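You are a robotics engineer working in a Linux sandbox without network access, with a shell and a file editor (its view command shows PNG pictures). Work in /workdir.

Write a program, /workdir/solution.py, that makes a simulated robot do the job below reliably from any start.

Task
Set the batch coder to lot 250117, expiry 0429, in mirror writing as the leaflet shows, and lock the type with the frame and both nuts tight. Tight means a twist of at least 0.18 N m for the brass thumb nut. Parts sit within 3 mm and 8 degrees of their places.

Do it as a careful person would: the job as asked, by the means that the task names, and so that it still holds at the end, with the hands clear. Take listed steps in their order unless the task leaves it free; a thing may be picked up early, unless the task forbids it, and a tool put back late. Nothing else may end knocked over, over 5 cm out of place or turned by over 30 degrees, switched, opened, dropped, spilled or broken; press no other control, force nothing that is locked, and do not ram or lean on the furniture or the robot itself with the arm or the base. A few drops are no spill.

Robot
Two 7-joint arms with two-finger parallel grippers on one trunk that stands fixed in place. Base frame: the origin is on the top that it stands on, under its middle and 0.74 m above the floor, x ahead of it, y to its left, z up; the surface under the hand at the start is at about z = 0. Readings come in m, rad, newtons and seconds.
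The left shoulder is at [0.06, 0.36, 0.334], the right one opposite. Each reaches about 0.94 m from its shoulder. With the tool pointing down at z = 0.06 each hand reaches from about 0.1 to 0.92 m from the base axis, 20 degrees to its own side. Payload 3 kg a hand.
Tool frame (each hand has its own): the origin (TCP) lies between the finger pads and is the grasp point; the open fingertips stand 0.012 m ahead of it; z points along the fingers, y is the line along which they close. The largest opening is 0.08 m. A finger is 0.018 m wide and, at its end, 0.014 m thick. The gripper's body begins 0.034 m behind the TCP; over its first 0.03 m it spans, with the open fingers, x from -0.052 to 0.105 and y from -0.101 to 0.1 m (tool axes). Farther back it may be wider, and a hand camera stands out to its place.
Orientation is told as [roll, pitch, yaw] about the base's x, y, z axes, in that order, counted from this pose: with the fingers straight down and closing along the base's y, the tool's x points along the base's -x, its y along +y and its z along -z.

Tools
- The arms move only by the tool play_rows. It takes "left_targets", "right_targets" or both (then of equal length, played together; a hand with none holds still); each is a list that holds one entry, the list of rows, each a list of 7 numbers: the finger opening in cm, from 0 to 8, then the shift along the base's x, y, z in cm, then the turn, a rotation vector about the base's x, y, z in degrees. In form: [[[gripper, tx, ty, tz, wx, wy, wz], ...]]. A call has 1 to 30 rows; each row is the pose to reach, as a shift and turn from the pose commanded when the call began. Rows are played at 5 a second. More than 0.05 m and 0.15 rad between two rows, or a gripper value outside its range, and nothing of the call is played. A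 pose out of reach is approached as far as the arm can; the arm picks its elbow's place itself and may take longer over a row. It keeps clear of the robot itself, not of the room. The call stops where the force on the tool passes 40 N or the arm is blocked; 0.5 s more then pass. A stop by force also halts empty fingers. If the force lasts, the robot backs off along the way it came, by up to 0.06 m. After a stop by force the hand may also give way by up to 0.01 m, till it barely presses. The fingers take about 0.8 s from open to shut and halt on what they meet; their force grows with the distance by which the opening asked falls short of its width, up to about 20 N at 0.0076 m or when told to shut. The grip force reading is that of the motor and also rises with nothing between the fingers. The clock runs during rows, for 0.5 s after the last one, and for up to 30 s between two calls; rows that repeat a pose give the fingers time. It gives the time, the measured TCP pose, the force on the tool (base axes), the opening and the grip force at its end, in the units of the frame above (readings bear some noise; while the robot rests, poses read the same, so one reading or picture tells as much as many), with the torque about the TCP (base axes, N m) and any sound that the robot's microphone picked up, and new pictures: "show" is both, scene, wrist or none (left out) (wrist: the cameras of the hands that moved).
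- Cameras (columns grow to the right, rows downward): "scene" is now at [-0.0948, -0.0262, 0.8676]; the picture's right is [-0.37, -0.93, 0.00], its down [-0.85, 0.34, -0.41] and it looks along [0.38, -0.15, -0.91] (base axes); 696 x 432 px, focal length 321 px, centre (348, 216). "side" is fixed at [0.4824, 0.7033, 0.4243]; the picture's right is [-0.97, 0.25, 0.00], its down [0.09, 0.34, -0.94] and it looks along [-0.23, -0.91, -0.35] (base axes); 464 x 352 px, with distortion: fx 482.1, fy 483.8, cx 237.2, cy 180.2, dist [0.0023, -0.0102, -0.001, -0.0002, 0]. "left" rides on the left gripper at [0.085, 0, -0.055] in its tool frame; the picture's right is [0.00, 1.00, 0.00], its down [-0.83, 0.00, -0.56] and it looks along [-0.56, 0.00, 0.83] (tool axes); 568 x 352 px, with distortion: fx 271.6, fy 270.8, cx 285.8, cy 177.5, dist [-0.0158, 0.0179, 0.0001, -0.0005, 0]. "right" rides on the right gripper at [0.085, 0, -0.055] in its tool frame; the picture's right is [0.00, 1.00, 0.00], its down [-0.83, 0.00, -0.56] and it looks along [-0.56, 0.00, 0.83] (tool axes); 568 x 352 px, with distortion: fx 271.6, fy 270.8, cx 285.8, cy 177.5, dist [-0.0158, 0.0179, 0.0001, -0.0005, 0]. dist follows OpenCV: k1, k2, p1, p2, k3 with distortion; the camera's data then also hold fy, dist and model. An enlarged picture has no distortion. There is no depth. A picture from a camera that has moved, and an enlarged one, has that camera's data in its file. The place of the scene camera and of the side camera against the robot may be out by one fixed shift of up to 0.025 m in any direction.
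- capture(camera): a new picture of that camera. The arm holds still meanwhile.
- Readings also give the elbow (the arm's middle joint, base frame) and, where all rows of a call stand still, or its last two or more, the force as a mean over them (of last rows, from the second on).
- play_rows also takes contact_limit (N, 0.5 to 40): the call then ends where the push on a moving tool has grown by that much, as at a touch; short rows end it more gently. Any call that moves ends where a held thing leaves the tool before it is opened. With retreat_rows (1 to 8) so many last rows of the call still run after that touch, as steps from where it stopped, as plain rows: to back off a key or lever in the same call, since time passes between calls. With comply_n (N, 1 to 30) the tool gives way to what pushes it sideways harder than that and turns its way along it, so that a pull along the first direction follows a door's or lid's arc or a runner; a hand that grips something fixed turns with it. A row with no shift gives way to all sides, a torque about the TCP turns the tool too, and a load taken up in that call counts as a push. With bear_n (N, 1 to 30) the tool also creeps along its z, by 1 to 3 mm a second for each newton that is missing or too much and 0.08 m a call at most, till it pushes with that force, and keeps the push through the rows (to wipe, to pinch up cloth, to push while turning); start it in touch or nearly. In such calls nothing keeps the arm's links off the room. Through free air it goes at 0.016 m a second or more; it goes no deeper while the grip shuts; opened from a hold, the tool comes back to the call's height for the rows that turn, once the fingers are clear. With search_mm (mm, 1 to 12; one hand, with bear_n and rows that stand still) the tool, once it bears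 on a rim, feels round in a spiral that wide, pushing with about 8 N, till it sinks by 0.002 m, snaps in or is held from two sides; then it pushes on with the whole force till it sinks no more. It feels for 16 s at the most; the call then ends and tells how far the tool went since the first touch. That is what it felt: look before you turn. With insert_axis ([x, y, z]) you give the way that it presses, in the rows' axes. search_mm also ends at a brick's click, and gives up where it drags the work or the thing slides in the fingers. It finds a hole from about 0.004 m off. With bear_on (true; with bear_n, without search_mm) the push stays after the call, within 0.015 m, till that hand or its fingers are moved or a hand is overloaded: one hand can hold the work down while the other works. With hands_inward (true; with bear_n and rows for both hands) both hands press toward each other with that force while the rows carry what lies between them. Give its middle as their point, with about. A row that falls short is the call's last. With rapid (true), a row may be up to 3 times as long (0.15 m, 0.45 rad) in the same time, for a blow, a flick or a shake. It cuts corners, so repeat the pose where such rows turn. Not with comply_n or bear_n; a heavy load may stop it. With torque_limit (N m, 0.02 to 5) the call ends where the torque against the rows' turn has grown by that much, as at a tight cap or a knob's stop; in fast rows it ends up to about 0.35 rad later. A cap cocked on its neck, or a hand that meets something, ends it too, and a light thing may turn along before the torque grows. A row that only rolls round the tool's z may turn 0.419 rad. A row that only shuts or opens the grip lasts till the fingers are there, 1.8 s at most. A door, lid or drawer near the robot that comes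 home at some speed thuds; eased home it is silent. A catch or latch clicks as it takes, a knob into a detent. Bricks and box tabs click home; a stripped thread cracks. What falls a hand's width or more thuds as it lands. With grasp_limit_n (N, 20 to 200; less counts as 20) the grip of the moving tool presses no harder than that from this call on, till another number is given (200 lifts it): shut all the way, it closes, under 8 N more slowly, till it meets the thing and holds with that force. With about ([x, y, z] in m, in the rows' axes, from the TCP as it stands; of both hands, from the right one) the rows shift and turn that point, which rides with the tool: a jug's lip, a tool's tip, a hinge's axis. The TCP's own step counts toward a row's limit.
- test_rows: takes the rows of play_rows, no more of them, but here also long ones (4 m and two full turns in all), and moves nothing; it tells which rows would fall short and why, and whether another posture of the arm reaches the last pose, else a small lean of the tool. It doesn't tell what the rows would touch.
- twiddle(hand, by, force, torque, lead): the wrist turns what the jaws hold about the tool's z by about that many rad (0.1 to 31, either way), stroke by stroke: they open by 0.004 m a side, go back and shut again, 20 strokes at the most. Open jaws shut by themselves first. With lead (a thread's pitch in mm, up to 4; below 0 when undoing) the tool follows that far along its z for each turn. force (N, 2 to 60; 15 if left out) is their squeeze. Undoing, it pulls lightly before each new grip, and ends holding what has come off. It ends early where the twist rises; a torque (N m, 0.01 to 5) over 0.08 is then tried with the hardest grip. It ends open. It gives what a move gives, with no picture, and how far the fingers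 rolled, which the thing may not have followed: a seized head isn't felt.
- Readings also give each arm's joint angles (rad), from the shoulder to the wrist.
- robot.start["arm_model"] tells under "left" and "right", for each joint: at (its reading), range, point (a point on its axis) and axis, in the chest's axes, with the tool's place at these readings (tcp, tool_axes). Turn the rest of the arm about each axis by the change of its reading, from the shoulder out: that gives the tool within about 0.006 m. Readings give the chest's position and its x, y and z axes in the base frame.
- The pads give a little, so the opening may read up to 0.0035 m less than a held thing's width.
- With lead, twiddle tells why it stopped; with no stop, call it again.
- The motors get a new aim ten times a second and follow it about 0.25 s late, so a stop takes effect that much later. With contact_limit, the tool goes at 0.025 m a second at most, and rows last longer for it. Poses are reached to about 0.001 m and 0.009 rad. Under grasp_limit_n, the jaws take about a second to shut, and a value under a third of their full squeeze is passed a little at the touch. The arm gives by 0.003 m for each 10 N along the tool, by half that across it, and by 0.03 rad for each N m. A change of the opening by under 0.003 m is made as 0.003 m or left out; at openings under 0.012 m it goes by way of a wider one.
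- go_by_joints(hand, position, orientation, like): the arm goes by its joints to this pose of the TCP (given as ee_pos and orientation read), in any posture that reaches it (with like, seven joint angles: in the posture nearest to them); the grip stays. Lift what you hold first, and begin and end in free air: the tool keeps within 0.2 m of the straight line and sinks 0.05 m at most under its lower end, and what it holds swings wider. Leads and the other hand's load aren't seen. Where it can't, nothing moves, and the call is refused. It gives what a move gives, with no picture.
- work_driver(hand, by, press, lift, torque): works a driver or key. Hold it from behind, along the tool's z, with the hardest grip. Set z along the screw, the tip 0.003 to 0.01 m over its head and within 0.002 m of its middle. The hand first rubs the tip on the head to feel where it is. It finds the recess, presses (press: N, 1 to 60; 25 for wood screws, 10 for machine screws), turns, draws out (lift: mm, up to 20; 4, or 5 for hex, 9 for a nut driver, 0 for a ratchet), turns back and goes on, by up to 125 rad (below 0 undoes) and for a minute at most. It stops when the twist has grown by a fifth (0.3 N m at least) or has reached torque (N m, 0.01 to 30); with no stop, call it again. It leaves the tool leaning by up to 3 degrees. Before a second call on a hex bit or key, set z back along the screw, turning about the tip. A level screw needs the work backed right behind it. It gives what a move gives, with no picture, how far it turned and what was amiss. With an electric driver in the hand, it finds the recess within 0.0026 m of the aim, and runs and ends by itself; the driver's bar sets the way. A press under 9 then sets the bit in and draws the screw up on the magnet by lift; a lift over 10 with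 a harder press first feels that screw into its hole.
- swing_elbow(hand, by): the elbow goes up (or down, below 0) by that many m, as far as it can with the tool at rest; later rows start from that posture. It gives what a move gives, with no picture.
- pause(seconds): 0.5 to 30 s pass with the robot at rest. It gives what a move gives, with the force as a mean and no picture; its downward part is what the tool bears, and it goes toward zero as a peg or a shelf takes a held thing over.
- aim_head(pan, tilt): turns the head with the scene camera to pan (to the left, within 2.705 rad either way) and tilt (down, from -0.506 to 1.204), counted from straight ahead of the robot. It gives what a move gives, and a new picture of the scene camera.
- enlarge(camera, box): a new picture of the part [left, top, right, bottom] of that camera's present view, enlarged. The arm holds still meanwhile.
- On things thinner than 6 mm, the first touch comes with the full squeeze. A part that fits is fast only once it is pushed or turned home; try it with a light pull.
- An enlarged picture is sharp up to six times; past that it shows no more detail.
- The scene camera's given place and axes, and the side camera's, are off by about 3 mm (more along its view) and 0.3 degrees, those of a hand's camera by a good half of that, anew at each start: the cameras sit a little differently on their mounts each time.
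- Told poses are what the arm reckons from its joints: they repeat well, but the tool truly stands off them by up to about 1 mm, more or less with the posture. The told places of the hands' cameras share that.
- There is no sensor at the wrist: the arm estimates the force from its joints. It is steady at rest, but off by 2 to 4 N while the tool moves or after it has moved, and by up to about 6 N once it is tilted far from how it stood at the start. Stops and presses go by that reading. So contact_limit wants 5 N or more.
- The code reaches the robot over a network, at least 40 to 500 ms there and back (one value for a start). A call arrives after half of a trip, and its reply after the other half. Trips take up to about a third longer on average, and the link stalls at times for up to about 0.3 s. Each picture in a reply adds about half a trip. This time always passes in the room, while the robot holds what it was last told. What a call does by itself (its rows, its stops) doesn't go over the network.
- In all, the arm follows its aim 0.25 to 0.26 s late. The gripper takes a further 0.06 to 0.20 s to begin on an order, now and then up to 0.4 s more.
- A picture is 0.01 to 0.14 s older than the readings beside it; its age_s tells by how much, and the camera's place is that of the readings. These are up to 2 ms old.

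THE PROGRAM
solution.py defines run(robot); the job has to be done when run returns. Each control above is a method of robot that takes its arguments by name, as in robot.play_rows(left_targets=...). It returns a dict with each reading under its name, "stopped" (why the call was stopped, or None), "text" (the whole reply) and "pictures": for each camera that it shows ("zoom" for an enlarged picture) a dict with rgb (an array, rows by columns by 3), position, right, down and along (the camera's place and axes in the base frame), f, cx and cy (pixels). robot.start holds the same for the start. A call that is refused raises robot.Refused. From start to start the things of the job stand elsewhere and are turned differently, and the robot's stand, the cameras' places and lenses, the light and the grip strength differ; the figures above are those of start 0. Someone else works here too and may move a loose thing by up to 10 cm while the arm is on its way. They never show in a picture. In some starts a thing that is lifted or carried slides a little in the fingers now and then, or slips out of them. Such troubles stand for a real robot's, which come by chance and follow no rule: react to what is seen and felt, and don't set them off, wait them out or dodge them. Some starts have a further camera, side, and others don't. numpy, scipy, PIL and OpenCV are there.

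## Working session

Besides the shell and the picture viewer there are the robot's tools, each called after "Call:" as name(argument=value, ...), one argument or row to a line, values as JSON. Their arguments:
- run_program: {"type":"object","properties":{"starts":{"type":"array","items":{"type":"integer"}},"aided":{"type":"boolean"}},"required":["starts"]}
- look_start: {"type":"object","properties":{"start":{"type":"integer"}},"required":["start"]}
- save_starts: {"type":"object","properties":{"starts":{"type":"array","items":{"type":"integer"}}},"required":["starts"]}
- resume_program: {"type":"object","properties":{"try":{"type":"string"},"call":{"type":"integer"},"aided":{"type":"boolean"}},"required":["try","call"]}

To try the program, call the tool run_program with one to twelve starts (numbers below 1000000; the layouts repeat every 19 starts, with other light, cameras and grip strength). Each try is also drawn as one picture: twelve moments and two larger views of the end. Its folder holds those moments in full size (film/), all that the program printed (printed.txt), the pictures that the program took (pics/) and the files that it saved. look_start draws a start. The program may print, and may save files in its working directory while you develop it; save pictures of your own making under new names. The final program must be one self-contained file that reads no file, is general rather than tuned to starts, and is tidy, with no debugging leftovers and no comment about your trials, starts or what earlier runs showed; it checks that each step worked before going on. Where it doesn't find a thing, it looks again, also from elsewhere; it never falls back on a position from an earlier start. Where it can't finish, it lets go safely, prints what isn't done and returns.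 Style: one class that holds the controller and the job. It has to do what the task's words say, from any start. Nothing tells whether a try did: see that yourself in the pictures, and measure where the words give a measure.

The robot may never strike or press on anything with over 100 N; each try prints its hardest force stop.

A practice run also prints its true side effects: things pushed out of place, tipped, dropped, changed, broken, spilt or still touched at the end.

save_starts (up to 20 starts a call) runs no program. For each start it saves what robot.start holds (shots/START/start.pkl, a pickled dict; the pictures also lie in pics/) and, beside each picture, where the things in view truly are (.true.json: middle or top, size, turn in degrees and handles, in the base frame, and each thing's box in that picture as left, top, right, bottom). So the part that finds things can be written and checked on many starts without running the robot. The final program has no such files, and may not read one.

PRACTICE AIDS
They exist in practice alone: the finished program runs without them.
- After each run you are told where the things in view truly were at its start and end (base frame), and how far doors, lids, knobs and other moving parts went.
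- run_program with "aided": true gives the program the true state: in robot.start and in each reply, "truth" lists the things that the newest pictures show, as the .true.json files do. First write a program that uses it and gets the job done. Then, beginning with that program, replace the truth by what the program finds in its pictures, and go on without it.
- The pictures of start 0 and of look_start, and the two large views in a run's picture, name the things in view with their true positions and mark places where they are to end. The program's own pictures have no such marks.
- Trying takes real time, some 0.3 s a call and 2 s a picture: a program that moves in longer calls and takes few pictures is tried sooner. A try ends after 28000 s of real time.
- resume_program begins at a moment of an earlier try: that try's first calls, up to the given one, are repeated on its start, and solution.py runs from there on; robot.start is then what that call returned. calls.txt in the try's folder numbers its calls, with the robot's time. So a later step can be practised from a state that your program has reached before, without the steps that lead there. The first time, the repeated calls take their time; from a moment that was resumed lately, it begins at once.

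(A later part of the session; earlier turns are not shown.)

```bash
cd /workdir && cat src/c_fit.py src/d_find.py
```

```text
# ---------------------------------------------------------------- pictures and fitting

def lens_of(picture):
    """The pose, focal lengths and centre of the camera that took a picture."""
    return Record(pose=pose_of(picture["position"], [picture[key] for key in ("right", "down", "along")]),
                  focal=np.array([picture["f"], picture.get("fy", picture["f"])]),
                  centre=np.array([picture["cx"], picture["cy"]]) - 0.5, size=np.array(picture["rgb"].shape[1::-1]))


def project(view, points):
    local = carry(inverse(view.pose), points)
    return local[..., :2] / np.maximum(local[..., 2:], 1.0) * view.focal + view.centre


def sight(view, pixels):
    """The directions in which a view's pixels look."""
    plane = (np.asarray(pixels, float) - view.centre) / view.focal
    return np.concatenate([plane, np.ones_like(plane[..., :1])], -1) @ view.pose[:3, :3].T


def on_level(view, pixels, height):
    ways = sight(view, pixels)
    return place(view.pose) + ways * (height - view.pose[2, 3]) / np.minimum(ways[..., 2:], -1e-3)


def in_picture(view, pixels, margin=2):
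    return ((pixels > margin) & (pixels < view.size - 1 - margin)).all(-1)


def sample(image, pixels):
    pixels = pixels.astype(np.float32)
    return cv2.remap(image, pixels[..., 0], pixels[..., 1], cv2.INTER_LINEAR, borderMode=cv2.BORDER_REPLICATE)


def visible_edges(view, part, pose, blockers=(), alike=()):
    """The edge points that a view should show, the way across each, and the colour that falls off that way."""
    eye = carry(inverse(pose), place(view.pose))
    point, along, first, second, colour = part.edges.swapaxes(0, 1)
    to_eye = eye - point
    faces = (to_eye * first).sum(1) > 0, (to_eye * second).sum(1) > 0
    across = unit(np.cross(along, to_eye))
    outward = np.where(part.is_rim[:, None], second, first + second)
    across *= np.sign((across * outward).sum(1))[:, None]
    point = point + across * part.rounding
    shown = np.where(part.is_rim, faces[0], faces[0] != faces[1]) & ~hidden(eye, point, part.covers)
    if part.rounding:
        shown &= ~hidden(eye, point + across * (0.45 * part.rounding + 0.3), part.boxes, reach=9)
    point, across = carry(pose, point), across @ pose[:3, :3].T
    shown &= in_picture(view, project(view, point), 4)
    shown[shown] = ~hidden(place(view.pose), point[shown], [*view.blockers, *blockers])
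    shown[shown] = ~hidden(place(view.pose), point[shown], alike, reach=2)
    return point[shown], across[shown], colour[shown]


def find_edges(view, point, across, colour, reach):
    """How far off each edge point the picture's edge lies, how clear it is, and the size of a pixel there."""
    pixel = carry(inverse(view.pose), point)[:, 2] / view.focal[0]
    step = np.maximum(reach / 10, 0.35 * pixel)
    offsets = np.arange(-12, 13) * step[:, None]
    profile = sample(view.smooth, project(view, point[:, None] + offsets[..., None] * across[:, None]))
    profile = np.einsum("nkc,nc->nk", profile, colour)
    fall = profile[:, :-4] + profile[:, 1:-3] - profile[:, 3:-1] - profile[:, 4:]
    best = (fall * (1 - 0.5 * np.linspace(-1, 1, 21) ** 2))[:, 1:-1].argmax(1) + 1
    before, peak, after = (fall[np.arange(len(best)), best + k] for k in (-1, 0, 1))
    between = np.clip(0.5 * (after - before) / np.maximum(2 * peak - before - after, 1e-3), -1, 1)
    return (best - 10 + between) * step, np.clip((peak - 3) / 14, 0, 1), pixel


def fit(views, part, guess, spread, reaches=(2.5, 1.5, 0.8, 0.5, 0.4), blockers=(), alike=()):
    """Move a part till its edges lie on those in the views.

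    spread tells how far the guess may be off along and about the part's own axes. Edges are left out
    where they lie behind a blocker, or before or behind a box that is alike in colour.
    Gives the pose and the share of its edges that were found.
    """
    pose, spread, share = guess, np.array(spread, float), 0.0
    for reach in reaches:
        found = []
        for view in views:
            point, across, colour = visible_edges(view, part, pose, blockers, alike)
            if len(point):
                lever = np.radians(np.cross(point - place(pose), across))
                rates = np.hstack([across @ pose[:3, :3], lever @ pose[:3, :3]])
                found.append((rates, *find_edges(view, point, across, colour, reach)))
        if sum(len(item[0]) for item in found) < 12:
            return guess, 0.0
        rates, offsets, clarity, pixel = (np.concatenate(column) for column in zip(*found))
        gone = six(inverse(guess) @ pose)
        change, scale = np.zeros(6), np.maximum(0.7 * pixel, reach / 5)
        for widen in (4, 2, 1, 1, 1):
            weights = clarity / (1 + ((offsets - rates @ change) / (scale * widen)) ** 2) ** 2 / (1.5 * scale) ** 2
            change = np.linalg.solve(rates.T @ (rates * weights[:, None]) + np.diag(spread ** -2),
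                                     rates.T @ (weights * offsets) - gone / spread ** 2)
        pose = pose @ from_six(change)
        share = np.mean((clarity > 0.2) & (np.abs(offsets - rates @ change) < np.maximum(1.2 * pixel, 0.2)))
    return pose, share


# ---------------------------------------------------------------- finding the large parts

def lattice(half_x, half_y, cell):
    """Points of the plane z = 0, as rows along y and columns along x."""
    x, y = np.meshgrid(*(np.arange(-int(half / cell), int(half / cell) + 1) * cell for half in (half_x, half_y)))
    return np.dstack([x, y, 0 * x])


def search(views, part, plane, yaws, reach, cell=2.5):
    """The poses in a plane, within reach of its origin, where a part's rims best match the views' edges."""
    rims = part.edges[part.is_rim]
    span = int(length(rims[:, 0]).max() / cell) + 2
    points, grain = lattice(reach[0] + span * cell, reach[1] + span * cell, cell), 0
    for view in views:
        pixels = project(view, carry(plane, points))
        flat = cv2.GaussianBlur(sample(view.smooth, pixels), (0, 0), 0.6)
        slopes = ((cv2.Sobel(flat, -1, 1, 0) + 1j * cv2.Sobel(flat, -1, 0, 1)) ** 2).sum(-1)
        grain = grain + slopes / (np.abs(slopes) + 90 ** 2) * in_picture(view, pixels, 4)
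    found = []
    for yaw in yaws:
        spots, ways = np.rint(carry(turn(Z, yaw), rims[:, 0]) / cell).astype(int), carry(turn(Z, yaw), rims[:, 3])
        pattern = np.zeros((2 * span + 1, 2 * span + 1), complex)
        np.add.at(pattern, (spots[:, 1] + span, spots[:, 0] + span), (ways[:, 0] + 1j * ways[:, 1]) ** 2)
        score = sum(cv2.matchTemplate(np.float32(piece(grain)), np.float32(piece(pattern)), cv2.TM_CCORR)
                    for piece in (np.real, np.imag))
        _, best, _, (column, row) = cv2.minMaxLoc(score)
        found.append((best, plane @ at(*points[row + span, column + span]) @ turn(Z, yaw)))
    return [pose for _, pose in sorted(found, key=lambda item: -item[0])]


def locate(views, part, plane, yaws, reach, spread, flips=(0,), blockers=()):
    """Search for a part and fit the best matches. Gives the pose and the share of its edges that were found."""
    guesses = [pose @ turn(Z, flip) for pose in search(views, part, plane, yaws, reach)[:3] for flip in flips]
    fits = [fit(views, part, guess, spread, (6, 4, 3, 2, 1.5), blockers) for guess in guesses]
    return max(fits, key=lambda item: item[1])


def locate_leaflet(views, board):
    """The leaflet stands behind the board: try it at places along it."""
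    fits = [fit(views, LEAFLET, board @ at(LEAFLET_BEHIND, y, -BOARD_HIGH - RIM_HIGH), [4, 6, 0.2, 0.1, 0.3, 1],
                (8, 5, 3, 2)) for y in range(-130, 131, 10)]
    return max(fits, key=lambda item: item[1] * sum(len(visible_edges(view, LEAFLET, item[0])[0]) for view in views))[0]


def refit_held(view, part, guess, alike):
    """Fit a thing that is held along its y. It may have slid or swung between the pads."""
    def fit_from(start, swing):
        return fit([view], part, start, [2, 0.7, 2, 0.3, swing, 0.1 if part is NUT else 0.5],
                   (3, 2, 1.2, 0.7, 0.5, 0.4), alike=alike if part is not FRAME else ())

    pose, share = fit_from(guess, 3)
    if share < 0.75:
        pose, share = max((fit_from(guess @ at(x, 0, z) @ turn(Y, angle), 4) for x, z, angle in itertools.product(
            (0, -4, 4), (0, -4, -8), (0, -12, 12))), key=lambda item: item[1])
    if part is not FRAME and length(turn_between(guess, pose)) < 2.5:  # too little to be told from the picture
        pose, share = fit_from(at(*place(pose) - place(guess)) @ guess, 0.02)
    return pose, share


# ---------------------------------------------------------------- finding and reading types and nuts

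GLYPH_CELL, PATCH_CELL = 0.25, 0.6
STANCES = {"upright": (TYPE, np.eye(4), 180), "on its wide side": (TYPE, turn(Y, 90), 360),
           "on its narrow side": (TYPE, turn(X, 98), 360), "on its head": (TYPE, turn(X, 180), 180),
           "nut": (NUT, np.eye(4), 1)}


def draw_figure(strokes):
    points = lattice(5.25, 7.5, GLYPH_CELL)
    image = np.zeros(points.shape[:2], np.float32)
    for stroke in strokes:
        spots = np.rint((np.array(stroke) - points[0, 0, :2]) / GLYPH_CELL * 16).astype(np.int32)
        cv2.polylines(image, [spots], False, 1.0, 8, cv2.LINE_8, 4)
    return cv2.GaussianBlur(image, (0, 0), 2)


FIGURES = {figure: draw_figure(strokes) for figure, strokes in STROKES.items()}


def read_figure(view, pose, slack=0.75):
    """The figure on a type, how well it matches, and the type's pose with y toward the figure's top."""
    face = carry(pose, lattice(5.25 + slack, 7.5 + slack, GLYPH_CELL) + (TYPE_HIGH + 0.6) * Z)
    ink = cv2.GaussianBlur(-sample(view.smooth[..., 0], project(view, face)), (0, 0), 1)
    match, figure, flip = max((cv2.matchTemplate(image, pattern, cv2.TM_CCOEFF_NORMED).max(), figure, flip)
                              for figure, pattern in FIGURES.items()
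                              for flip, image in ((0, ink), (180, ink[::-1, ::-1].copy())))
    return figure, match, pose @ turn(Z, flip)


def faces(view, pose):
    """Whether a type's figure shows in a view."""
    top = carry(pose, TYPE_HIGH * Z)
    return unit(place(view.pose) - top) @ pose[:3, 2] > 0.35 and in_picture(view, project(view, top), 8)


def chroma(view):
    return (view.smooth @ WARM) / (view.smooth.sum(-1) + 30)


def warmth(view):
    """From 0 to 1, how far each pixel has the colour of wood or brass, or the glare of brass."""
    red, green, blue = view.smooth.transpose(2, 0, 1)
    glare = (np.minimum(red, green) > max(225, 1.35 * np.median(green))) & (red > blue + 12)
    return np.clip((chroma(view) - view.tint - 0.07) / 0.08 + 3 * glare, 0, 1).astype(np.float32)


def middle(part, pose):
    return carry(pose, 0.5 * TYPE_HIGH * Z if part is TYPE else -0.5 * NUT_HIGH * Z if part is NUT else 0 * Z)


def lowest(part, pose):
    return min(corners(solid)[:, 2].min() for solid in posed(pose, part.boxes))


def resting(part, pose, point, height):
    """The pose shifted so that the part stands over the point, on a surface of that height."""
    shift = np.subtract(point[:2], middle(part, pose)[:2])
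    return at(*shift, height - lowest(part, pose)) @ pose


def stance_of(part, pose):
    if part is not TYPE:
        return "nut" if part is NUT else "frame"
    axis = np.abs(pose[2, :3]).argmax()
    return ("on its wide side", "on its narrow side", "upright" if pose[2, 2] > 0 else "on its head")[axis]


def warm_spots(view, known):
    """The places of warm patches in a wide view that none of the known boxes accounts for."""
    mask = cv2.morphologyEx(np.uint8(warmth(view) > 0.5), cv2.MORPH_CLOSE, np.ones((3, 3)))
    points = on_level(view, np.stack([columns, rows], -1), 0.0)
    mask[rows, columns] = ~hidden(place(view.pose), points, [*view.blockers, *known])
    _, _, stats, centres = cv2.connectedComponentsWithStats(cv2.morphologyEx(mask, cv2.MORPH_OPEN, np.ones((3, 3))))
    points = on_level(view, centres[1:], BOARD_HIGH + 10)
    areas = stats[1:, cv2.CC_STAT_AREA] * (carry(inverse(view.pose), points)[:, 2] / view.focal[0]) ** 2
    return list(points[(areas > 90) & (areas < 5000)])


def patch_of(view, point, known):
    """A small picture round a point: 1 where it is warm, -1 where it is not, 0 where that tells nothing."""
    points = point + lattice(42, 42, PATCH_CELL) @ view.pose[:3, :3].T
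    pixels = project(view, points)
    warm = cv2.morphologyEx(sample(warmth(view), pixels), cv2.MORPH_CLOSE, cv2.getStructuringElement(2, (7, 7)))
    image, eye = (2 * warm - 1) * in_picture(view, pixels, 0), place(view.pose)
    image[hidden(eye, points.reshape(-1, 3), view.blockers).reshape(image.shape)] = 0
    image[hidden(eye, points.reshape(-1, 3), known, reach=2).reshape(image.shape) & (image > 0)] = 0
    return Record(view=view, image=np.float32(image), origin=pixels[0, 0], step=pixels[1, 1] - pixels[0, 0])


def silhouette(patch, part, pose):
    image = np.zeros_like(patch.image)
    for solid in posed(pose, part.boxes):
        spots = (project(patch.view, corners(solid)) - patch.origin) / patch.step
        cv2.fillConvexPoly(image, cv2.convexHull(np.rint(spots * 16).astype(np.int32)), 1.0, cv2.LINE_8, 4)
    return cv2.erode(image, np.ones((2, 2)))


def overlap(patch, part, pose):
    """From 0 to 1, how well a part's silhouette covers the warm patch that it lies on."""
    inside = silhouette(patch, part, pose) > 0
    near = cv2.dilate(np.uint8(inside), np.ones((15, 15))) > 0
    both = np.maximum(patch.image[inside], 0).sum()
    return both / (np.abs(patch.image[inside]).sum() + np.maximum(patch.image[near & ~inside], 0).sum() + 20)


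def footings(view, pixel, above, supports):
    """Where the middle of a thing seen at a pixel may be, and the height of what it then stands on."""
    for solid in supports:
        height = top_of(solid)
        point = on_level(view, pixel, height + above)
        if distance(point - above * Z, solid) < 2:
            yield point, height
            if height < BOARD_HIGH + 1:
                return


def recognise(view, point, supports, known):
    """Which type or nut a view shows near a point, and how it lies; None if there is none.

    supports are the boxes that it may stand on, the highest first; known are those of all else that is warm.
    """
    patch, shift, found = patch_of(view, point, known), 26, []
    for stance, (part, tilt, period) in STANCES.items():
        matches = []
        for yaw in range(0, period, 10):
            pose = turn(Z, yaw) @ tilt
            pose = at(*point - middle(part, pose)) @ pose
            pattern = silhouette(patch, part, pose)[shift:-shift, shift:-shift]
            _, best, _, spot = cv2.minMaxLoc(cv2.matchTemplate(patch.image, pattern, cv2.TM_CCORR))
            matches.append((best, yaw, pose, project(view, point) + np.subtract(spot, shift) * patch.step))
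        matches.sort(key=lambda match: -match[0])
        others = [match for match in matches if abs(wrap((match[1] - matches[0][1]) * 360 / period)) > 50]
        for _, _, pose, pixel in matches[:1] + others[:1]:
            for spot, height in footings(view, pixel, point[2] - lowest(part, pose), supports):
                found.append(examine(patch, part, stance, resting(part, pose, spot, height), height, known))
    best = max(found, key=lambda thing: thing.score, default=None)
    return best if best and best.score > 0.95 else None


def examine(patch, part, stance, guess, ground, known):
    """Fit one guess at a loose thing, read its figure, and score it."""
    upward = np.abs(guess[2, :3]) > 0.7
    spread = np.r_[np.where(upward, 1.0, 4), np.where(upward, 0.1 if part is NUT else 10, 2)]
    pose, share = fit([patch.view], part, guess, spread, (3, 2, 1.2, 0.8, 0.5), known)
    score, figure = 0.5 * share + overlap(patch, part, pose) - 0.1 * (stance == "on its head"), None
    if part is TYPE and faces(patch.view, pose):
        figure, match, pose = read_figure(patch.view, pose)
        score, figure = score + 0.6 * (match - 0.6), figure if match > 0.7 else None
    return Record(part=part, stance=stance, pose=pose, ground=ground, figure=figure, score=score, looks=0)


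def has_gone(view, thing, blockers):
    """Whether a view shows the place of a type or nut, and shows it empty."""
    centre = middle(thing.part, thing.pose)
    points = centre + lattice(6, 6, 3).reshape(-1, 3)
    pixels = project(view, points)
    if not in_picture(view, pixels, 10).all() or hidden(place(view.pose), points, [*view.blockers, *blockers]).any():
        return False
    return sample(warmth(view), pixels[None]).mean() < 0.15
```

```bash
cd /workdir && cat src/e_plan.py; cat dev_tail.py; cat build.py; head -50 runs/022_start12/log.txt | cut -c1-200
```

```text
# ---------------------------------------------------------------- the arms

SIDES = {"left": 1, "right": -1}
TABLE = box((-900, 900), (-900, 900), (-50, 0))
TRUNK = [box((-80, 50), (-45, 45), (0, 900))] + [box((-100, 133), (y - 76, y + 76), (0, 400)) for y in (-360, 360)]
LOW_WAY, HIGH_WAY = 92.0, 145.0  # the least heights for going across by rows and by the joints


def bounds(middle, half):
    """What the arms keep clear of: the trunk, and walls that may stand to either side of the work."""
    return TRUNK + [box((-900, 900), middle + side * np.array([half, half + 200]), (0, 900)) for side in (-1, 1)]


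def told_pose(readings, hand):
    axes = Rotation.from_euler("xyz", readings[f"{hand}_orientation"]).as_matrix().T
    return pose_of(readings[f"{hand}_ee_pos"], axes) @ FINGERS_DOWN


def arm_of(start, hand):
    model, chest = start["arm_model"][hand], pose_of(start["chest position"], start["chest axes"])
    camera = lens_of(start["pictures"][hand])
    camera.mount, camera.error, camera.tint = inverse(told_pose(start, hand)) @ camera.pose, np.eye(4), 0.0
    return Record(hand=hand, side=SIDES[hand], rest=np.array(model["at"]), span=np.add(model["range"], [0.09, -0.09]),
                  points=carry(chest, np.multiply(model["point"], 1000)), axes=unit(model["axis"] @ chest[:3, :3].T),
                  tool=chest @ pose_of(model["tcp"], model["tool_axes"]), camera=camera, bounds=bounds(0, 495),
                  barred=[])


def links(arm, joints):
    """The hand's pose at these joint angles, and a point on and the direction of each joint's axis."""
    pose, points, axes = np.eye(4), [], []
    for point, axis, angle in zip(arm.points, arm.axes, np.degrees(joints - arm.rest)):
        points.append(carry(pose, point))
        axes.append(pose[:3, :3] @ axis)
        pose = pose @ turned_about(point, turn(axis, angle), np.eye(4))
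    return pose @ arm.tool, np.array(points), np.array(axes)


def reach(arm, joints, pose, free=np.ones(7)):
    """The joint angles that give a pose with the least change of those that are free; None if none are found."""
    for _ in range(16):
        now, points, axes = links(arm, joints)
        miss = np.r_[(place(pose) - place(now)) / 1000, np.radians(turn_between(now, pose))]
        if length(miss) < 0.001:
            return joints
        rates = np.vstack([np.cross(axes, place(now) - points).T / 1000, axes.T]) * free
        change = rates.T @ np.linalg.solve(rates @ rates.T + 1e-5 * np.eye(6), miss)
        joints = joints + change / max(1, 2 * np.abs(change).max())
    return None


def is_sound(arm, joints):
    """Whether a posture keeps the joints off their ends and the links within bounds."""
    if joints is None or (joints < arm.span[:, 0]).any() or (joints > arm.span[:, 1]).any():
        return False
    _, (_, _, upper, elbow, wrist, _, flange), axes = links(arm, joints)
    spots = [upper, flange, (elbow + wrist) / 2, elbow + 55 * axes[3], elbow - 55 * axes[3],
             wrist + 72 * arm.side * axes[5], wrist - 20 * arm.side * axes[5]]
    return all(distance(spots, solid).min() > 58 for solid in arm.bounds)


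def posture(arm, pose):
    """Sound joint angles for a pose and the air above it, with the elbow as upright as may be; else None."""
    if any(length(place(pose) - place(other)) < 25 and length(turn_between(pose, other)) < 15 for other in arm.barred):
        return None
    for swivel in (0, 0.4, -0.4, 0.8, -0.8):
        guess = np.r_[np.radians(-arm.side * azimuth(arm, pose)) - swivel, 0, swivel, 2.2, 0, 1.1,
                      np.radians(twist(arm, pose))]
        joints = reach(arm, guess, pose, free=np.arange(7) != 2)
        if is_sound(arm, joints) and is_sound(arm, reach(arm, joints, raised(pose, HIGH_WAY))):
            return joints
    return None


def can_reach(arm, *poses):
    return all(posture(arm, pose) is not None for pose in poses)


def stays_sound(arm, joints, poses):
    """Whether rows through the poses leave the arm in sound postures, and little swivelled at the end."""
    for pose in poses:
        joints = reach(arm, joints, pose)
        if not is_sound(arm, joints):
            return False
    return abs(joints[2]) < 0.6


def azimuth(arm, pose):
    return heading(carry(pose, -200 * Z) - arm.points[0])


def yaw_of(pose):
    return heading(pose[:3, 1]) - 90


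def twist(arm, pose):
    """About how far the last joint is turned when the hand has this pose."""
    return (arm.side * (yaw_of(pose) - azimuth(arm, pose)) + 225) % 360 - 225


def effort(arm, pose):
    """A cost for turning the wrist nearly to its end, for working close to the shoulder, and for reaching over."""
    turned, out = twist(arm, pose), length((carry(pose, -200 * Z) - arm.points[0])[:2])
    return max(0, turned - 100, -188 - turned) / 4 + max(0, 380 - out) / 30 + max(0, -arm.side * pose[1, 3]) / 150


# ---------------------------------------------------------------- ways and grasps

PAD = 6.0  # how far the middle of the pads stands ahead of the tool's origin
LOWEST_PITCH = -33  # any lower, and the camera meets the board


def steps(start, end, swing=0.0, stride=45.0):
    """Poses from one to another, a row apart, that turn by swing about the vertical on the way."""
    shift, tilt = place(end) - place(start), turn_between(turn(Z, swing) @ start, end)
    count = int(max(length(shift) / stride, (abs(swing) + length(tilt)) / 8)) + 1
    return [at(*share * shift) @ turned_about(
        place(start), turn(Z, swing * (share - 1)) @ turn(tilt, share) @ turn(Z, swing), start)
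        for share in np.arange(1, count + 1) / count]


def least_room(poses, solids, obstacles):
    return min(clearance(posed(pose, solids), obstacles) for pose in poses)


def way_by_rows(arm, joints, start, end, solids, obstacles):
    """Up, across and down again, with room for the solids that ride with the hand; None if that cannot be."""
    swing = wrap(azimuth(arm, end) - azimuth(arm, start)) + arm.side * (twist(arm, end) - twist(arm, start))
    for height in (LOW_WAY, HIGH_WAY):
        first, last = raised(start, height), raised(end, height)
        across = steps(first, last, swing)
        way = steps(start, first) + across + steps(last, end)
        needed = min(10, least_room([first, last], solids, obstacles) - 1)
        if least_room(across, solids, obstacles) > max(needed, 0) and stays_sound(arm, joints, way):
            return way
    return None


def way_by_joints(arm, joints, start, end, solids, obstacles):
    """The poses over start and end between which to go by the joints, and the posture to arrive in."""
    goal, ways = posture(arm, end), []
    for height in (HIGH_WAY, 200, 270, 350) if goal is not None else ():
        first, last = raised(start, height), raised(end, height)
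        before, after = reach(arm, joints, first), reach(arm, goal, last)
        if before is not None and is_sound(arm, after):
            swept = [links(arm, between)[0] for between in np.linspace(before, after, 26)[1:-1]]
            ways.append((least_room(swept, solids, obstacles), first, last, after))
            if ways[-1][0] > 25:
                break
    best = max(ways, key=lambda way: way[0], default=[0])
    return best[1:] if best[0] > 0 else None


def as_rows(start, poses, openings):
    rows, last = [], np.zeros(3)
    for pose, opening in zip(poses, np.broadcast_to(openings, len(poses)).tolist()):
        way = turn_between(start, pose)
        last = way if length(way - last) < 180 else way - 360 * unit(way)
        rows.append([opening / 10, *((place(pose) - place(start)) / 10).tolist(), *last.tolist()])
    return rows


def has_room(pose, opening, ground, obstacles, margin):
    """Whether a hand can stand there; only its fingers may come near the ground."""
    standing = [solid for solid in obstacles if top_of(solid) > ground + 1]
    return (clearance(posed(pose, fingers(opening)), standing) > margin
            and clearance(posed(pose, PALM), obstacles) > margin + 3)


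def turned_about(point, rotation, pose):
    return at(*point) @ rotation @ at(*-point) @ pose


def swung(pose, point, old, new):
    """A pose turned about a point by the least angle that takes one direction to another."""
    return turned_about(point, turn(unit(np.cross(old, new)), np.degrees(np.arccos(min(old @ new, 1)))), pose)


def settled(pose):
    """A pose with its most upright axis set truly upright."""
    up = pose[:3, np.abs(pose[2, :3]).argmax()]
    return swung(pose, place(pose), up * np.sign(up[2]), Z)


def upright_pitch(held):
    """The pitch of the hand at which a thing that it holds so stands upright."""
    return np.degrees(np.arctan2(held[0, 2], -held[2, 2]))


def holds(thing):
    """The ways to hold a thing: the axis to close along, the point between the pads, the width there, a cost."""
    if thing.part is NUT:
        return [(carry(turn(Z, yaw), Y), height * Z, 2 * NUT_RADIUS, cost)
                for yaw in range(0, 180, 15) for height, cost in ((-1, 0), (1, 1.5))]
    if thing.part is FRAME:
        return [(Y, [x, 0, 0.5], FRAME_WIDE, abs(x) / 10) for x in (0, -15, 15, -28, 28)]
    if thing.stance in ("upright", "on its head"):
        height, long = (23, BODY_LONG) if thing.stance == "upright" else (4, FOOT_LONG)
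        return [(X, height * Z, TYPE_WIDE, 0), (Y, height * Z, long, 0)]
    axis, other = (Y, X) if thing.stance == "on its wide side" else (X, Y)
    neck, foot = (BODY_LONG, FOOT_LONG) if axis is Y else (TYPE_WIDE, TYPE_WIDE)
    options = [(axis, 19.5 * Z, neck, 0)] + [(axis, height * Z, foot, 3.5 - height / 8) for height in (13, 10, 6, 1)]
    options += [(Z, 0.5 * TYPE_HIGH * Z + aside * axis, TYPE_HIGH, 0.5 + abs(aside) / 3) for aside in (0, -6, 6)]
    upward = other * np.sign(thing.pose[2, :3] @ other)
    return options + [(axis, point + 5.5 * upward, width, cost + 3) for axis, point, width, cost in options]


def use_of(thing, axis, point, pitch, held):
    """Whether a hand that holds a thing so can fit it, can tilt it toward upright, or can only move it."""
    if thing.part is not TYPE or thing.stance == "upright":
        return "fit" if pitch == 0 and axis is not X else "move"
    by_its_top = point[2] > 15 and abs(upright_pitch(held)) < 65 or thing.stance == "on its head"
    return "tilt" if pitch > 30 and by_its_top else "move"


def grasps(thing):
    """The poses in which a hand may take a thing. Fingers that close askew on a type turn it straight."""
    pose = settled(thing.pose) if np.abs(thing.pose[2, :3]).max() > 0.998 else thing.pose
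    pitches = {"frame": (0,), "nut": (0, -20, 20), "upright": (0, -20, 20, 40)}.get(thing.stance, (46, 40, 20, 0, -20))
    outline = np.vstack([corners(solid) for solid in posed(thing.pose, thing.part.boxes)])
    for (axis, spot, width, cost), flip, pitch in itertools.product(holds(thing), (0, 180), pitches):
        point, across = carry(thing.pose, spot), pose[:3, :3] @ axis
        tool = hand_pose(point, heading(across) - 90 + flip, pitch) @ at(z=-PAD)
        tips = min(corners(solid)[:, 2].min() for solid in posed(tool, fingers(0)[:2]))
        tool = at(z=max(0, thing.ground + 1.3 - tips)) @ tool
        held = inverse(tool) @ swung(pose, point, across, unit(across * [1, 1, 0]))
        use = use_of(thing, axis, spot, pitch, held)
        for skew in (0, -11, 11, -22, 22) if thing.part is TYPE else (0,):
            askew = turned_about(point, turn(Z, skew), tool)
            span = 2 * np.abs((outline - point) @ askew[:3, 1]).max()
            for gap, margin, risk in ((6, 3, 0), (2.5, 1, 2), (2.5, -1, 9)):
                yield Record(use=use, pose=askew, held=held, width=width, span=span, opening=span + 2 * gap,
                             margin=margin, cost=cost + risk + abs(skew) / 8 + abs(pitch - 46 * (use == "tilt")) / 15)


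def ranked_grasps(thing, goals, obstacles, arms, limit=np.inf):
    """The grasps that have room and are in reach, the best first, and those of the first arm before their equals.

    goals are the poses in which the thing may be fitted; limit is the most that a grasp may cost.
    """
    options = []
    for grasp, (rank, arm) in itertools.product((g for g in grasps(thing) if g.cost < limit), enumerate(arms)):
        cost, use = grasp.cost + effort(arm, grasp.pose) + 0.6 * rank, grasp.use
        if use == "fit":
            extra, goal = min(((effort(arm, goal @ inverse(grasp.held)), goal) for goal in goals), key=lambda o: o[0])
            options.append(Record(**{**vars(grasp), "arm": arm, "cost": cost + extra, "goal": goal}))
        use = "move" if use == "fit" else use
        detour = 0 if use == "tilt" else 5.5 if thing.part is TYPE else 15
        options.append(Record(**{**vars(grasp), "arm": arm, "cost": cost + detour, "use": use}))
    for grasp in sorted((grasp for grasp in options if grasp.cost < limit), key=lambda grasp: grasp.cost):
        onward = [grasp.goal @ inverse(grasp.held)] if grasp.use == "fit" else []
        if (has_room(grasp.pose, grasp.opening, thing.ground, obstacles, grasp.margin)
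                and can_reach(grasp.arm, grasp.pose, *onward)):
            yield grasp


def first_of(options, trouble):
    for option in options:
        return option
    raise RuntimeError(trouble)


# ================================================================ DEV
import pickle, time, os, sys, traceback
np.set_printoptions(precision=2, suppress=True, linewidth=200)
DEV = Record(out=None, calls=0, depth=0, views=[], step=0, cfg=__CFG__, truth=[], joints=[])
PARTS = dict(TYPE=TYPE, NUT=NUT, FRAME=FRAME, TRAYS=TRAYS, LEAFLET=LEAFLET)
def pname(p): return ([k for k, v in PARTS.items() if v is p] + ['HOLDER'])[0]
def log(*a): print(' ' * DEV.depth + ' '.join(str(x) for x in a), file=DEV.out)
def fmt(x):
    if isinstance(x, np.ndarray) and x.shape == (4, 4):
        if x[2, 2] < -0.3: return 'H%s y%.1f p%.1f' % (place(x).round(1), wrap(yaw_of(x)), np.degrees(np.arctan2(x[2, 0], -x[2, 2])))
        return 'P%s y%.1f l%.1f' % (place(x).round(1), heading(x[:3, 0]), lean(x))
    if isinstance(x, np.ndarray): return str(x.round(1)) if x.size < 7 else 'arr'
    if isinstance(x, Record):
        d = vars(x)
        if 'stance' in d: return '<%s %s %s g%g s%.2f>' % (x.stance, x.figure, '-' if x.pose is None else '%s y%.0f z%.0f l%.0f' % (middle(x.part, x.pose).round(1), heading(x.pose[:3, 0]), heading(x.pose[:3, 2]), lean(x.pose)), x.ground, d.get('score', 0))
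        if 'use' in d: return '<%s %s %s o%.0f c%.1f>' % (x.use, d['arm'].hand if 'arm' in d else '', fmt(x.pose), x.opening, x.cost)
        if 'boxes' in d: return pname(x)
        if 'hand' in d: return x.hand
        if 'smooth' in d: return 'view%d' % x.n
        return 'rec'
    if isinstance(x, (list, tuple)): return '[%s]' % ','.join(map(fmt, x)) if len(x) < 3 else '[..]'
    if isinstance(x, float): return '%.2f' % x
    return getattr(x, '__name__', None) or str(x)
class Spy:
    def __init__(s, r): s.r = r; s.start = r.start; s.Refused = r.Refused
    def __getattr__(s, name):
        def call(**kw):
            try: res = getattr(s.r, name)(**kw)
            except s.r.Refused as e:
                log('.refused', name, str(e)[:150]); raise
            DEV.calls += 1
            if res.get('truth'): DEV.truth = res['truth']
            if name in ('play_rows', 'go_by_joints', 'swing_elbow'):
                h = DEV.job.arm.hand; rows = kw.get(h + '_targets', [[]])[0]
                extra = [l[:150] for l in res['text'].split('\n') if not l.startswith(('t:', 'left_', 'right_', 'chest', 'head', 'stopped in', 'truth', 'left joints allow', 'right joints allow', 'hardest press', 'stops so far', 'the left tool went', 'the right tool went'))]
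                log('.%d' % DEV.calls, res['t'], h[0], len(rows) if rows else 'HOP', ' '.join('%s=%s' % (k[:6], v) for k, v in kw.items() if not isinstance(v, list)), np.array(res[h + '_ee_pos']) * 1000, np.degrees(res[h + '_orientation']).round(1), 'F', res[h + '_ft_force'], 'Tz', res[h + '_ft_torque'][2], 'w', round(res[h + '_width'] * 1000, 1), res[h + '_grasp_force'], 'q3 %.1f q7 %.0f' % (res[h + '_joint angles'][2], np.degrees(res[h + '_joint angles'][6])), 'UNSOUND' if not is_sound(DEV.job.arm, np.array(res[h + '_joint angles'])) else '', (res['stopped'] or '')[10:110], extra or '')
            if 'left_joint angles' in res: DEV.joints.append((DEV.calls, name, DEV.job.arm.hand, {k: v for k, v in res.items() if k.startswith(('left_', 'right_'))}, kw))
            if name == 'test_rows' and res['text'] != 'every row is in reach': log('.test', res['text'][:170])
            return res
        return call
def traced(name):
    inner = getattr(BatchCoder, name)
    def outer(self, *a, **k):
        log('>', name, *map(fmt, a)); DEV.depth += 1
        try: r = inner(self, *a, **k)
        except Exception as e:
            log('!', repr(e)[:200]); raise
        finally: DEV.depth -= 1
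        if r is not None: log('<', name, fmt(r))
        return r
    setattr(BatchCoder, name, outer)
for _n in 'find_bench calibrate survey identify find inspect choose_grasp pick put_down release look_at_work look_at_nut wiggle recover start_nut screw_nut locate_frame locate_holder height_over look_over'.split():
    if hasattr(BatchCoder, _n): traced(_n)
_look = BatchCoder.look
def look_(self, points=None):
    v = _look(self, points); v.n = DEV.calls; v.fits = []
    DEV.views.append(Record(**{k: x for k, x in vars(v).items() if k != 'smooth'})); DEV.views[-1].truth = DEV.truth
    return v
BatchCoder.look = look_
_fit = fit
def fit(views, part, guess, *a, **k):
    pose, share = _fit(views, part, guess, *a, **k)
    if len(views) == 1 and sys._getframe(1).f_code.co_name not in ('examine', '<listcomp>', '<genexpr>', 'fit_from'):
        log('fit', views[0].n, pname(part), fmt(pose), 'moved', six(inverse(guess) @ pose), 'share %.2f' % share); views[0].fits.append((pname(part), pose))
    return pose, share
_refit = refit_held
def refit_held(view, part, guess, alike):
    pose, share = _refit(view, part, guess, alike)
    log('held', view.n, pname(part), fmt(pose), 'moved', six(inverse(guess) @ pose), 'share %.2f' % share); view.fits.append((pname(part), pose))
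    return pose, share
_read = read_figure
def read_figure(view, pose, *a):
    r = _read(view, pose, *a)
    if a: log('read', view.n, r[0], '%.2f' % r[1], 'flip' if r[2][:3, 1] @ pose[:3, 1] < 0 else '')
    return r
class P(pickle.Pickler):
    def persistent_id(s, o): return next((k for k, v in PARTS.items() if v is o), None)
class U(pickle.Unpickler):
    def persistent_load(s, k): return PARTS[k]
_attempt = BatchCoder.attempt
def attempt_(self, name, step, *a):
    DEV.step += 1; cfg = DEV.cfg
    if DEV.step < cfg.get('step', 0): return True
    if DEV.step == cfg.get('step'):
        DEV.calls, state = U(open('/workdir/runs/%s/state%02d.pkl' % (cfg['run'], DEV.step), 'rb')).load()
        vars(self).update(state); self.readings = self.robot.start if 'left_ee_pos' in self.robot.start else state['readings']
    if DEV.step > cfg.get('last', 99): return True
    P(open('state%02d.pkl' % DEV.step, 'wb')).dump((DEV.calls, {k: ({a: b for a, b in v.items() if a != 'pictures'} if k == 'readings' else v) for k, v in vars(self).items() if k != 'robot'}))
    log('==== step', DEV.step, name, 'after call', DEV.calls, 'cpu %.0f' % time.process_time(), time.strftime('%T'))
    r = _attempt(self, name, step, *a)
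    if DEV.step == 1 and self.frame:
        log('holder', fmt(self.holder), 'board', fmt(self.board), 'leaflet', fmt(self.leaflet), 'frame', fmt(self.frame), [six(a.camera.error) for a in (self.arm, self.other)])
        for t in self.things: log('  have', fmt(t))
    return r
BatchCoder.attempt = attempt_
def run(robot):
    DEV.out = open('log.txt', 'w', buffering=1)
    if 'step' in DEV.cfg:
        DEV.job = BatchCoder.__new__(BatchCoder); DEV.job.robot = Spy(robot)
    else: DEV.job = BatchCoder(Spy(robot))
    try: DEV.job.run()
    except Exception: log(traceback.format_exc()); print(traceback.format_exc()[-900:])
    finally: pickle.dump(DEV.views, open('views.pkl', 'wb')); pickle.dump(DEV.joints, open('joints.pkl', 'wb'))
import sys,glob,re
src=''.join(open(f).read() for f in sorted(glob.glob('/workdir/src/*.py')))
a=sys.argv[1:]
if a[:1]==['final']: out=src
else:
    cfg={k:(int(v) if v.isdigit() else v) for k,v in (x.split('=') for x in a)}
    out=src+open('/workdir/dev_tail.py').read().replace('__CFG__',repr(cfg))
    if 'extra' in cfg: out+=open('/workdir/'+cfg['extra']).read()
    if 'run' in cfg: print([l for l in open('/workdir/runs/%s/log.txt'%cfg['run']) if l.startswith('==== step %d '%cfg['step'])])
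compile(out,'solution.py','exec'); open('/workdir/solution.py','w').write(out); print(len(src.split('\n')),'lines')
==== step 12 the frame after call 298 cpu 1 13:27:03
> choose_grasp <frame None [434.8 -20.7  17.8] y-90 z90 l0 g8 s0.00> [P[307.3  28.3  37.8] y-84.6 l0.0]
< choose_grasp <fit left H[434.8 -20.7  24.3] y-90.2 p0.0 o70 c0.1>
.300 426.5 l 3  [307.4  28.1 104.6] [ -0.1  -0.1 -84.8] F [-0.2, -0.4, 1.2] Tz -0.12 w 69.9 0.0 q3 0.4 q7 -27   
fit 301 HOLDER P[307.6  28.5  31.8] y-84.9 l0.2 moved [-0.16  0.32 -0.04  0.01  0.16 -0.25] share 1.00
.303 428.6 l 3  [307.3  28.4  74.8] [  0.   -0.1 -84.8] F [1.4, -1.1, 0.9] Tz 0.05 w 69.9 0.0 q3 0.4 q7 -21   
fit 304 HOLDER P[307.7  28.4  31.9] y-84.9 l0.2 moved [-0.03  0.46  0.09  0.01  0.21 -0.25] share 1.00
> choose_grasp <frame None [434.8 -20.7  17.8] y-90 z90 l0 g8 s0.00> [P[307.3  28.3  37.8] y-84.6 l0.0]
< choose_grasp <fit left H[434.8 -20.7  24.3] y-90.2 p0.0 o70 c0.1>
> inspect <frame None [434.8 -20.7  17.8] y-90 z90 l0 g8 s0.00> <fit left H[434.8 -20.7  24.3] y-90.2 p0.0 o70 c0.1>
 .306 431.3 l 6  [435.  -20.9  88.1] [  0.2   0.1 -90. ] F [0.3, -0.9, 0.2] Tz -0.13 w 69.9 0.1 q3 0.3 q7 -33   
 fit 307 FRAME P[434.4 -19.4  19.3] y-90.0 l0.2 moved [-1.29 -0.42  1.52  0.02  0.06  0.23] share 1.00
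< inspect <frame None [434.4 -19.4  19.3] y-90 z95 l0 g8 s0.00>
> choose_grasp <frame None [434.4 -19.4  19.3] y-90 z95 l0 g8 s0.00> [P[307.3  28.3  37.8] y-84.6 l0.0]
< choose_grasp <fit left H[434.4 -19.4  25.8] y-90.0 p0.0 o70 c0.1>
> pick <frame None [434.4 -19.4  19.3] y-90 z95 l0 g8 s0.00> <fit left H[434.4 -19.4  25.8] y-90.0 p0.0 o70 c0.1>
 .310 434.0 l 3  [433.8 -19.3  60.2] [  0.2   0.1 -89.9] F [0.3, -2.4, -0.4] Tz -0.02 w 69.9 0.0 q3 0.3 q7 -31   
 .312 436.5 l 7 contac=9 [434.5 -19.2  26. ] [  0.2   0.1 -90. ] F [0.0, -2.3, -1.2] Tz 0.02 w 69.9 0.1 q3 0.3 q7 -29   
 .313 438.2 l 1 grasp_=50 [434.4 -19.1  25.8] [ -0.2  -0.1 -89.8] F [-0.3, -2.4, -0.2] Tz 0.04 w 57.3 44.7 q3 0.3 q7 -30   
 .314 439.3 l 1  [433.8 -19.2  60.9] [ -0.2   0.1 -89.9] F [0.1, -2.3, -0.7] Tz -0.13 w 57.3 44.8 q3 0.3 q7 -32   
< pick True
.316 441.4 l 4  [396.9  36.8  89.6] [  0.1   0.2 -84.8] F [-0.3, -1.5, -1.0] Tz -0.08 w 57.3 44.9 q3 0.4 q7 -31   
> look_at_work arr
 held 317 FRAME P[396.7  36.4  83.3] y-84.9 l0.3 moved [ 0.23  0.57 -0.02  0.11  0.18 -0.06] share 0.63
 fit 317 HOLDER P[307.   28.6  31.8] y-84.5 l0.0 moved [-0.26 -0.21 -0.01  0.    0.02  0.12] share 1.00
.319 443.8 l 3  [376.4  35.3  89.2] [ -0.2  -0.2 -84.4] F [-0.4, -0.1, -1.5] Tz -0.09 w 57.3 45.2 q3 0.4 q7 -30   
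> look_at_work arr
 held 320 FRAME P[375.9  35.1  83.3] y-84.4 l0.1 moved [ 0.03 -0.01 -0.02  0.03  0.01  0.01] share 0.72
 fit 320 HOLDER P[307.3  28.6  31.8] y-84.7 l0.0 moved [ 0.    0.22 -0.01  0.   -0.02 -0.24] share 1.00
pre P[307.7  28.4  31.9] y-84.9 l0.0 side P[307.3  28.6  31.8] y-84.7 l0.0 [-0.23 -0.45 -0.11  0.    0.    0.13]
.322 446.4 l 4  [307.1  29.   65.7] [ -0.3  -0.3 -84.7] F [-0.8, -1.2, -1.2] Tz -0.03 w 57.3 45.6 q3 0.4 q7 -19   
.324 447.8 l 1  [307.2  28.9  63.3] [ -0.3  -0.3 -84.7] F [-0.5, -1.1, -0.8] Tz -0.03 w 57.3 45.3 q3 0.4 q7 -19   
.326 449.2 l 1  [307.2  29.   63.8] [ -0.3  -0.3 -84.7] F [-0.8, -0.8, -1.1] Tz -0.11 w 57.3 44.8 q3 0.4 q7 -19   
.327 450.5 l 2 contac=6 [307.7  28.   60.6] [ -0.3  -0.2 -84.7] F [-0.6, -1.7, -0.4] Tz -0.13 w 57.3 44.9 q3 0.3 q7 -18   row 2 (left hand): the force on the tool changed by as much as was asked; the 
GRID 0 0 16.2 [-0.6, -1.7, -0.4] [ 0.69  0.46 16.18 -0.15  0.02  0.13]
.328 451.5 l 1  [307.5  28.8  63.4] [ -0.3  -0.3 -84.7] F [-0.3, -1.0, -1.7] Tz -0.16 w 57.3 44.7 q3 0.4 q7 -19   
.329 452.5 l 1  [306.4  27.9  64.5] [  0.2  -0.1 -85.2] F [-0.1, -0.2, -1.6] Tz -0.13 w 57.3 45.0 q3 0.3 q7 -18   
.330 453.9 l 3 contac=6 [307.   27.4  60.4] [  0.2  -0.2 -85.2] F [-0.1, 0.5, -0.2] Tz -0.04 w 57.3 44.4 q3 0.3 q7 -17   row 3 (left hand): the force on the tool changed by as much as was asked; the c
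GRID 0.6 0 16.0 [-0.1, 0.5, -0.2] [ 1.24 -0.24 15.99  0.31 -0.03 -0.38]
.331 454.9 l 1  [307.   27.9  63.7] [  0.1  -0.1 -85.2] F [-0.4, -0.6, -1.5] Tz -0.13 w 57.3 45.4 q3 0.3 q7 -18   
.332 455.9 l 1  [307.3  29.9  64.2] [ -0.3  -0.3 -84.7] F [-0.5, 0.0, -0.9] Tz -0.21 w 57.3 44.6 q3 0.4 q7 -19   
.333 457.3 l 3 contac=6 [307.3  29.3  60.1] [ -0.3  -0.2 -84.7] F [0.0, -0.2, 0.1] Tz -0.08 w 57.3 44.7 q3 0.3 q7 -18   row 3 (left hand): the force on the tool changed by as much as was asked; the co
GRID -0.6 0 15.7 [0.0, -0.2, 0.1] [-0.64  0.18 15.68 -0.15 -0.03  0.13]
.334 458.3 l 1  [307.1  29.8  64.2] [ -0.3  -0.2 -84.7] F [0.1, 0.8, -1.1] Tz -0.15 w 57.3 44.5 q3 0.4 q7 -19   
.335 459.3 l 1  [307.6  28.8  63.7] [ -0.3  -0.3 -84.7] F [0.1, 0.9, -0.9] Tz -0.12 w 57.3 44.9 q3 0.4 q7 -19   
.336 460.6 l 2 contac=6 [307.5  29.1  59.7] [ -0.3  -0.3 -84.7] F [0.1, 0.2, -0.7] Tz -0.04 w 57.3 44.6 q3 0.3 q7 -18   row 2 (left hand): the force on the tool changed by as much as was asked; the co
GRID 0 0.6 15.3 [0.1, 0.2, -0.7] [-0.4   0.36 15.28 -0.15 -0.15  0.13]
.337 461.6 l 1  [307.5  29.4  63.9] [ -0.3  -0.2 -84.7] F [-0.6, 0.3, -1.1] Tz -0.1 w 57.3 44.9 q3 0.4 q7 -19   
.338 462.6 l 1  [306.3  28.6  64. ] [  0.2  -0.1 -84.8] F [-0.2, -0.2, -1.3] Tz -0.22 w 57.3 45.2 q3 0.3 q7 -17   
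.339 464.0 l 3 contac=6 [307.9  28.3  59.8] [  0.1  -0.1 -84.7] F [0.3, -0.7, -0.3] Tz 0.04 w 57.3 45.0 q3 0.3 q7 -17   row 3 (left hand): the force on the tool changed by as much as was asked; the co
```

```bash
cd /workdir && python3 sv.py 022_start12 2 1.3 320 323p 325p 367p && ls runs/022_start12 && cat sv.py
```

```text
calls.txt
film
film.png
joints.pkl
log.txt
pics
printed.txt
solution.py
state12.pkl
views.pkl
# sv.py run cols scale n1 n2 ... : montage of views with fits drawn
import sys; from devlib import *; from mont import mont
run=sys.argv[1]; ims=[]
d=run_dir(run); V=pickle.load(open(d+'/views.pkl','rb')); F=sorted(glob.glob(d+'/pics/*zoom.png'))
for n in sys.argv[4:]:
    plain=n.endswith('p'); n=int(n.rstrip('p'))
    k=[v.n for v in V].index(n); v=V[k]; v.rgb=cv2.imread(F[k-len(V)])[:,:,::-1].copy()
    P=dict(PARTS,HOLDER=holder_with([]))
    im=draw(v,[] if plain else [(P[a],b) for a,b in v.fits],scale=float(sys.argv[3])); cv2.putText(im,str(n),(4,16),0,.6,(0,255,255),2); ims.append(im)
mont(ims,'v/m.png',int(sys.argv[2]))
```

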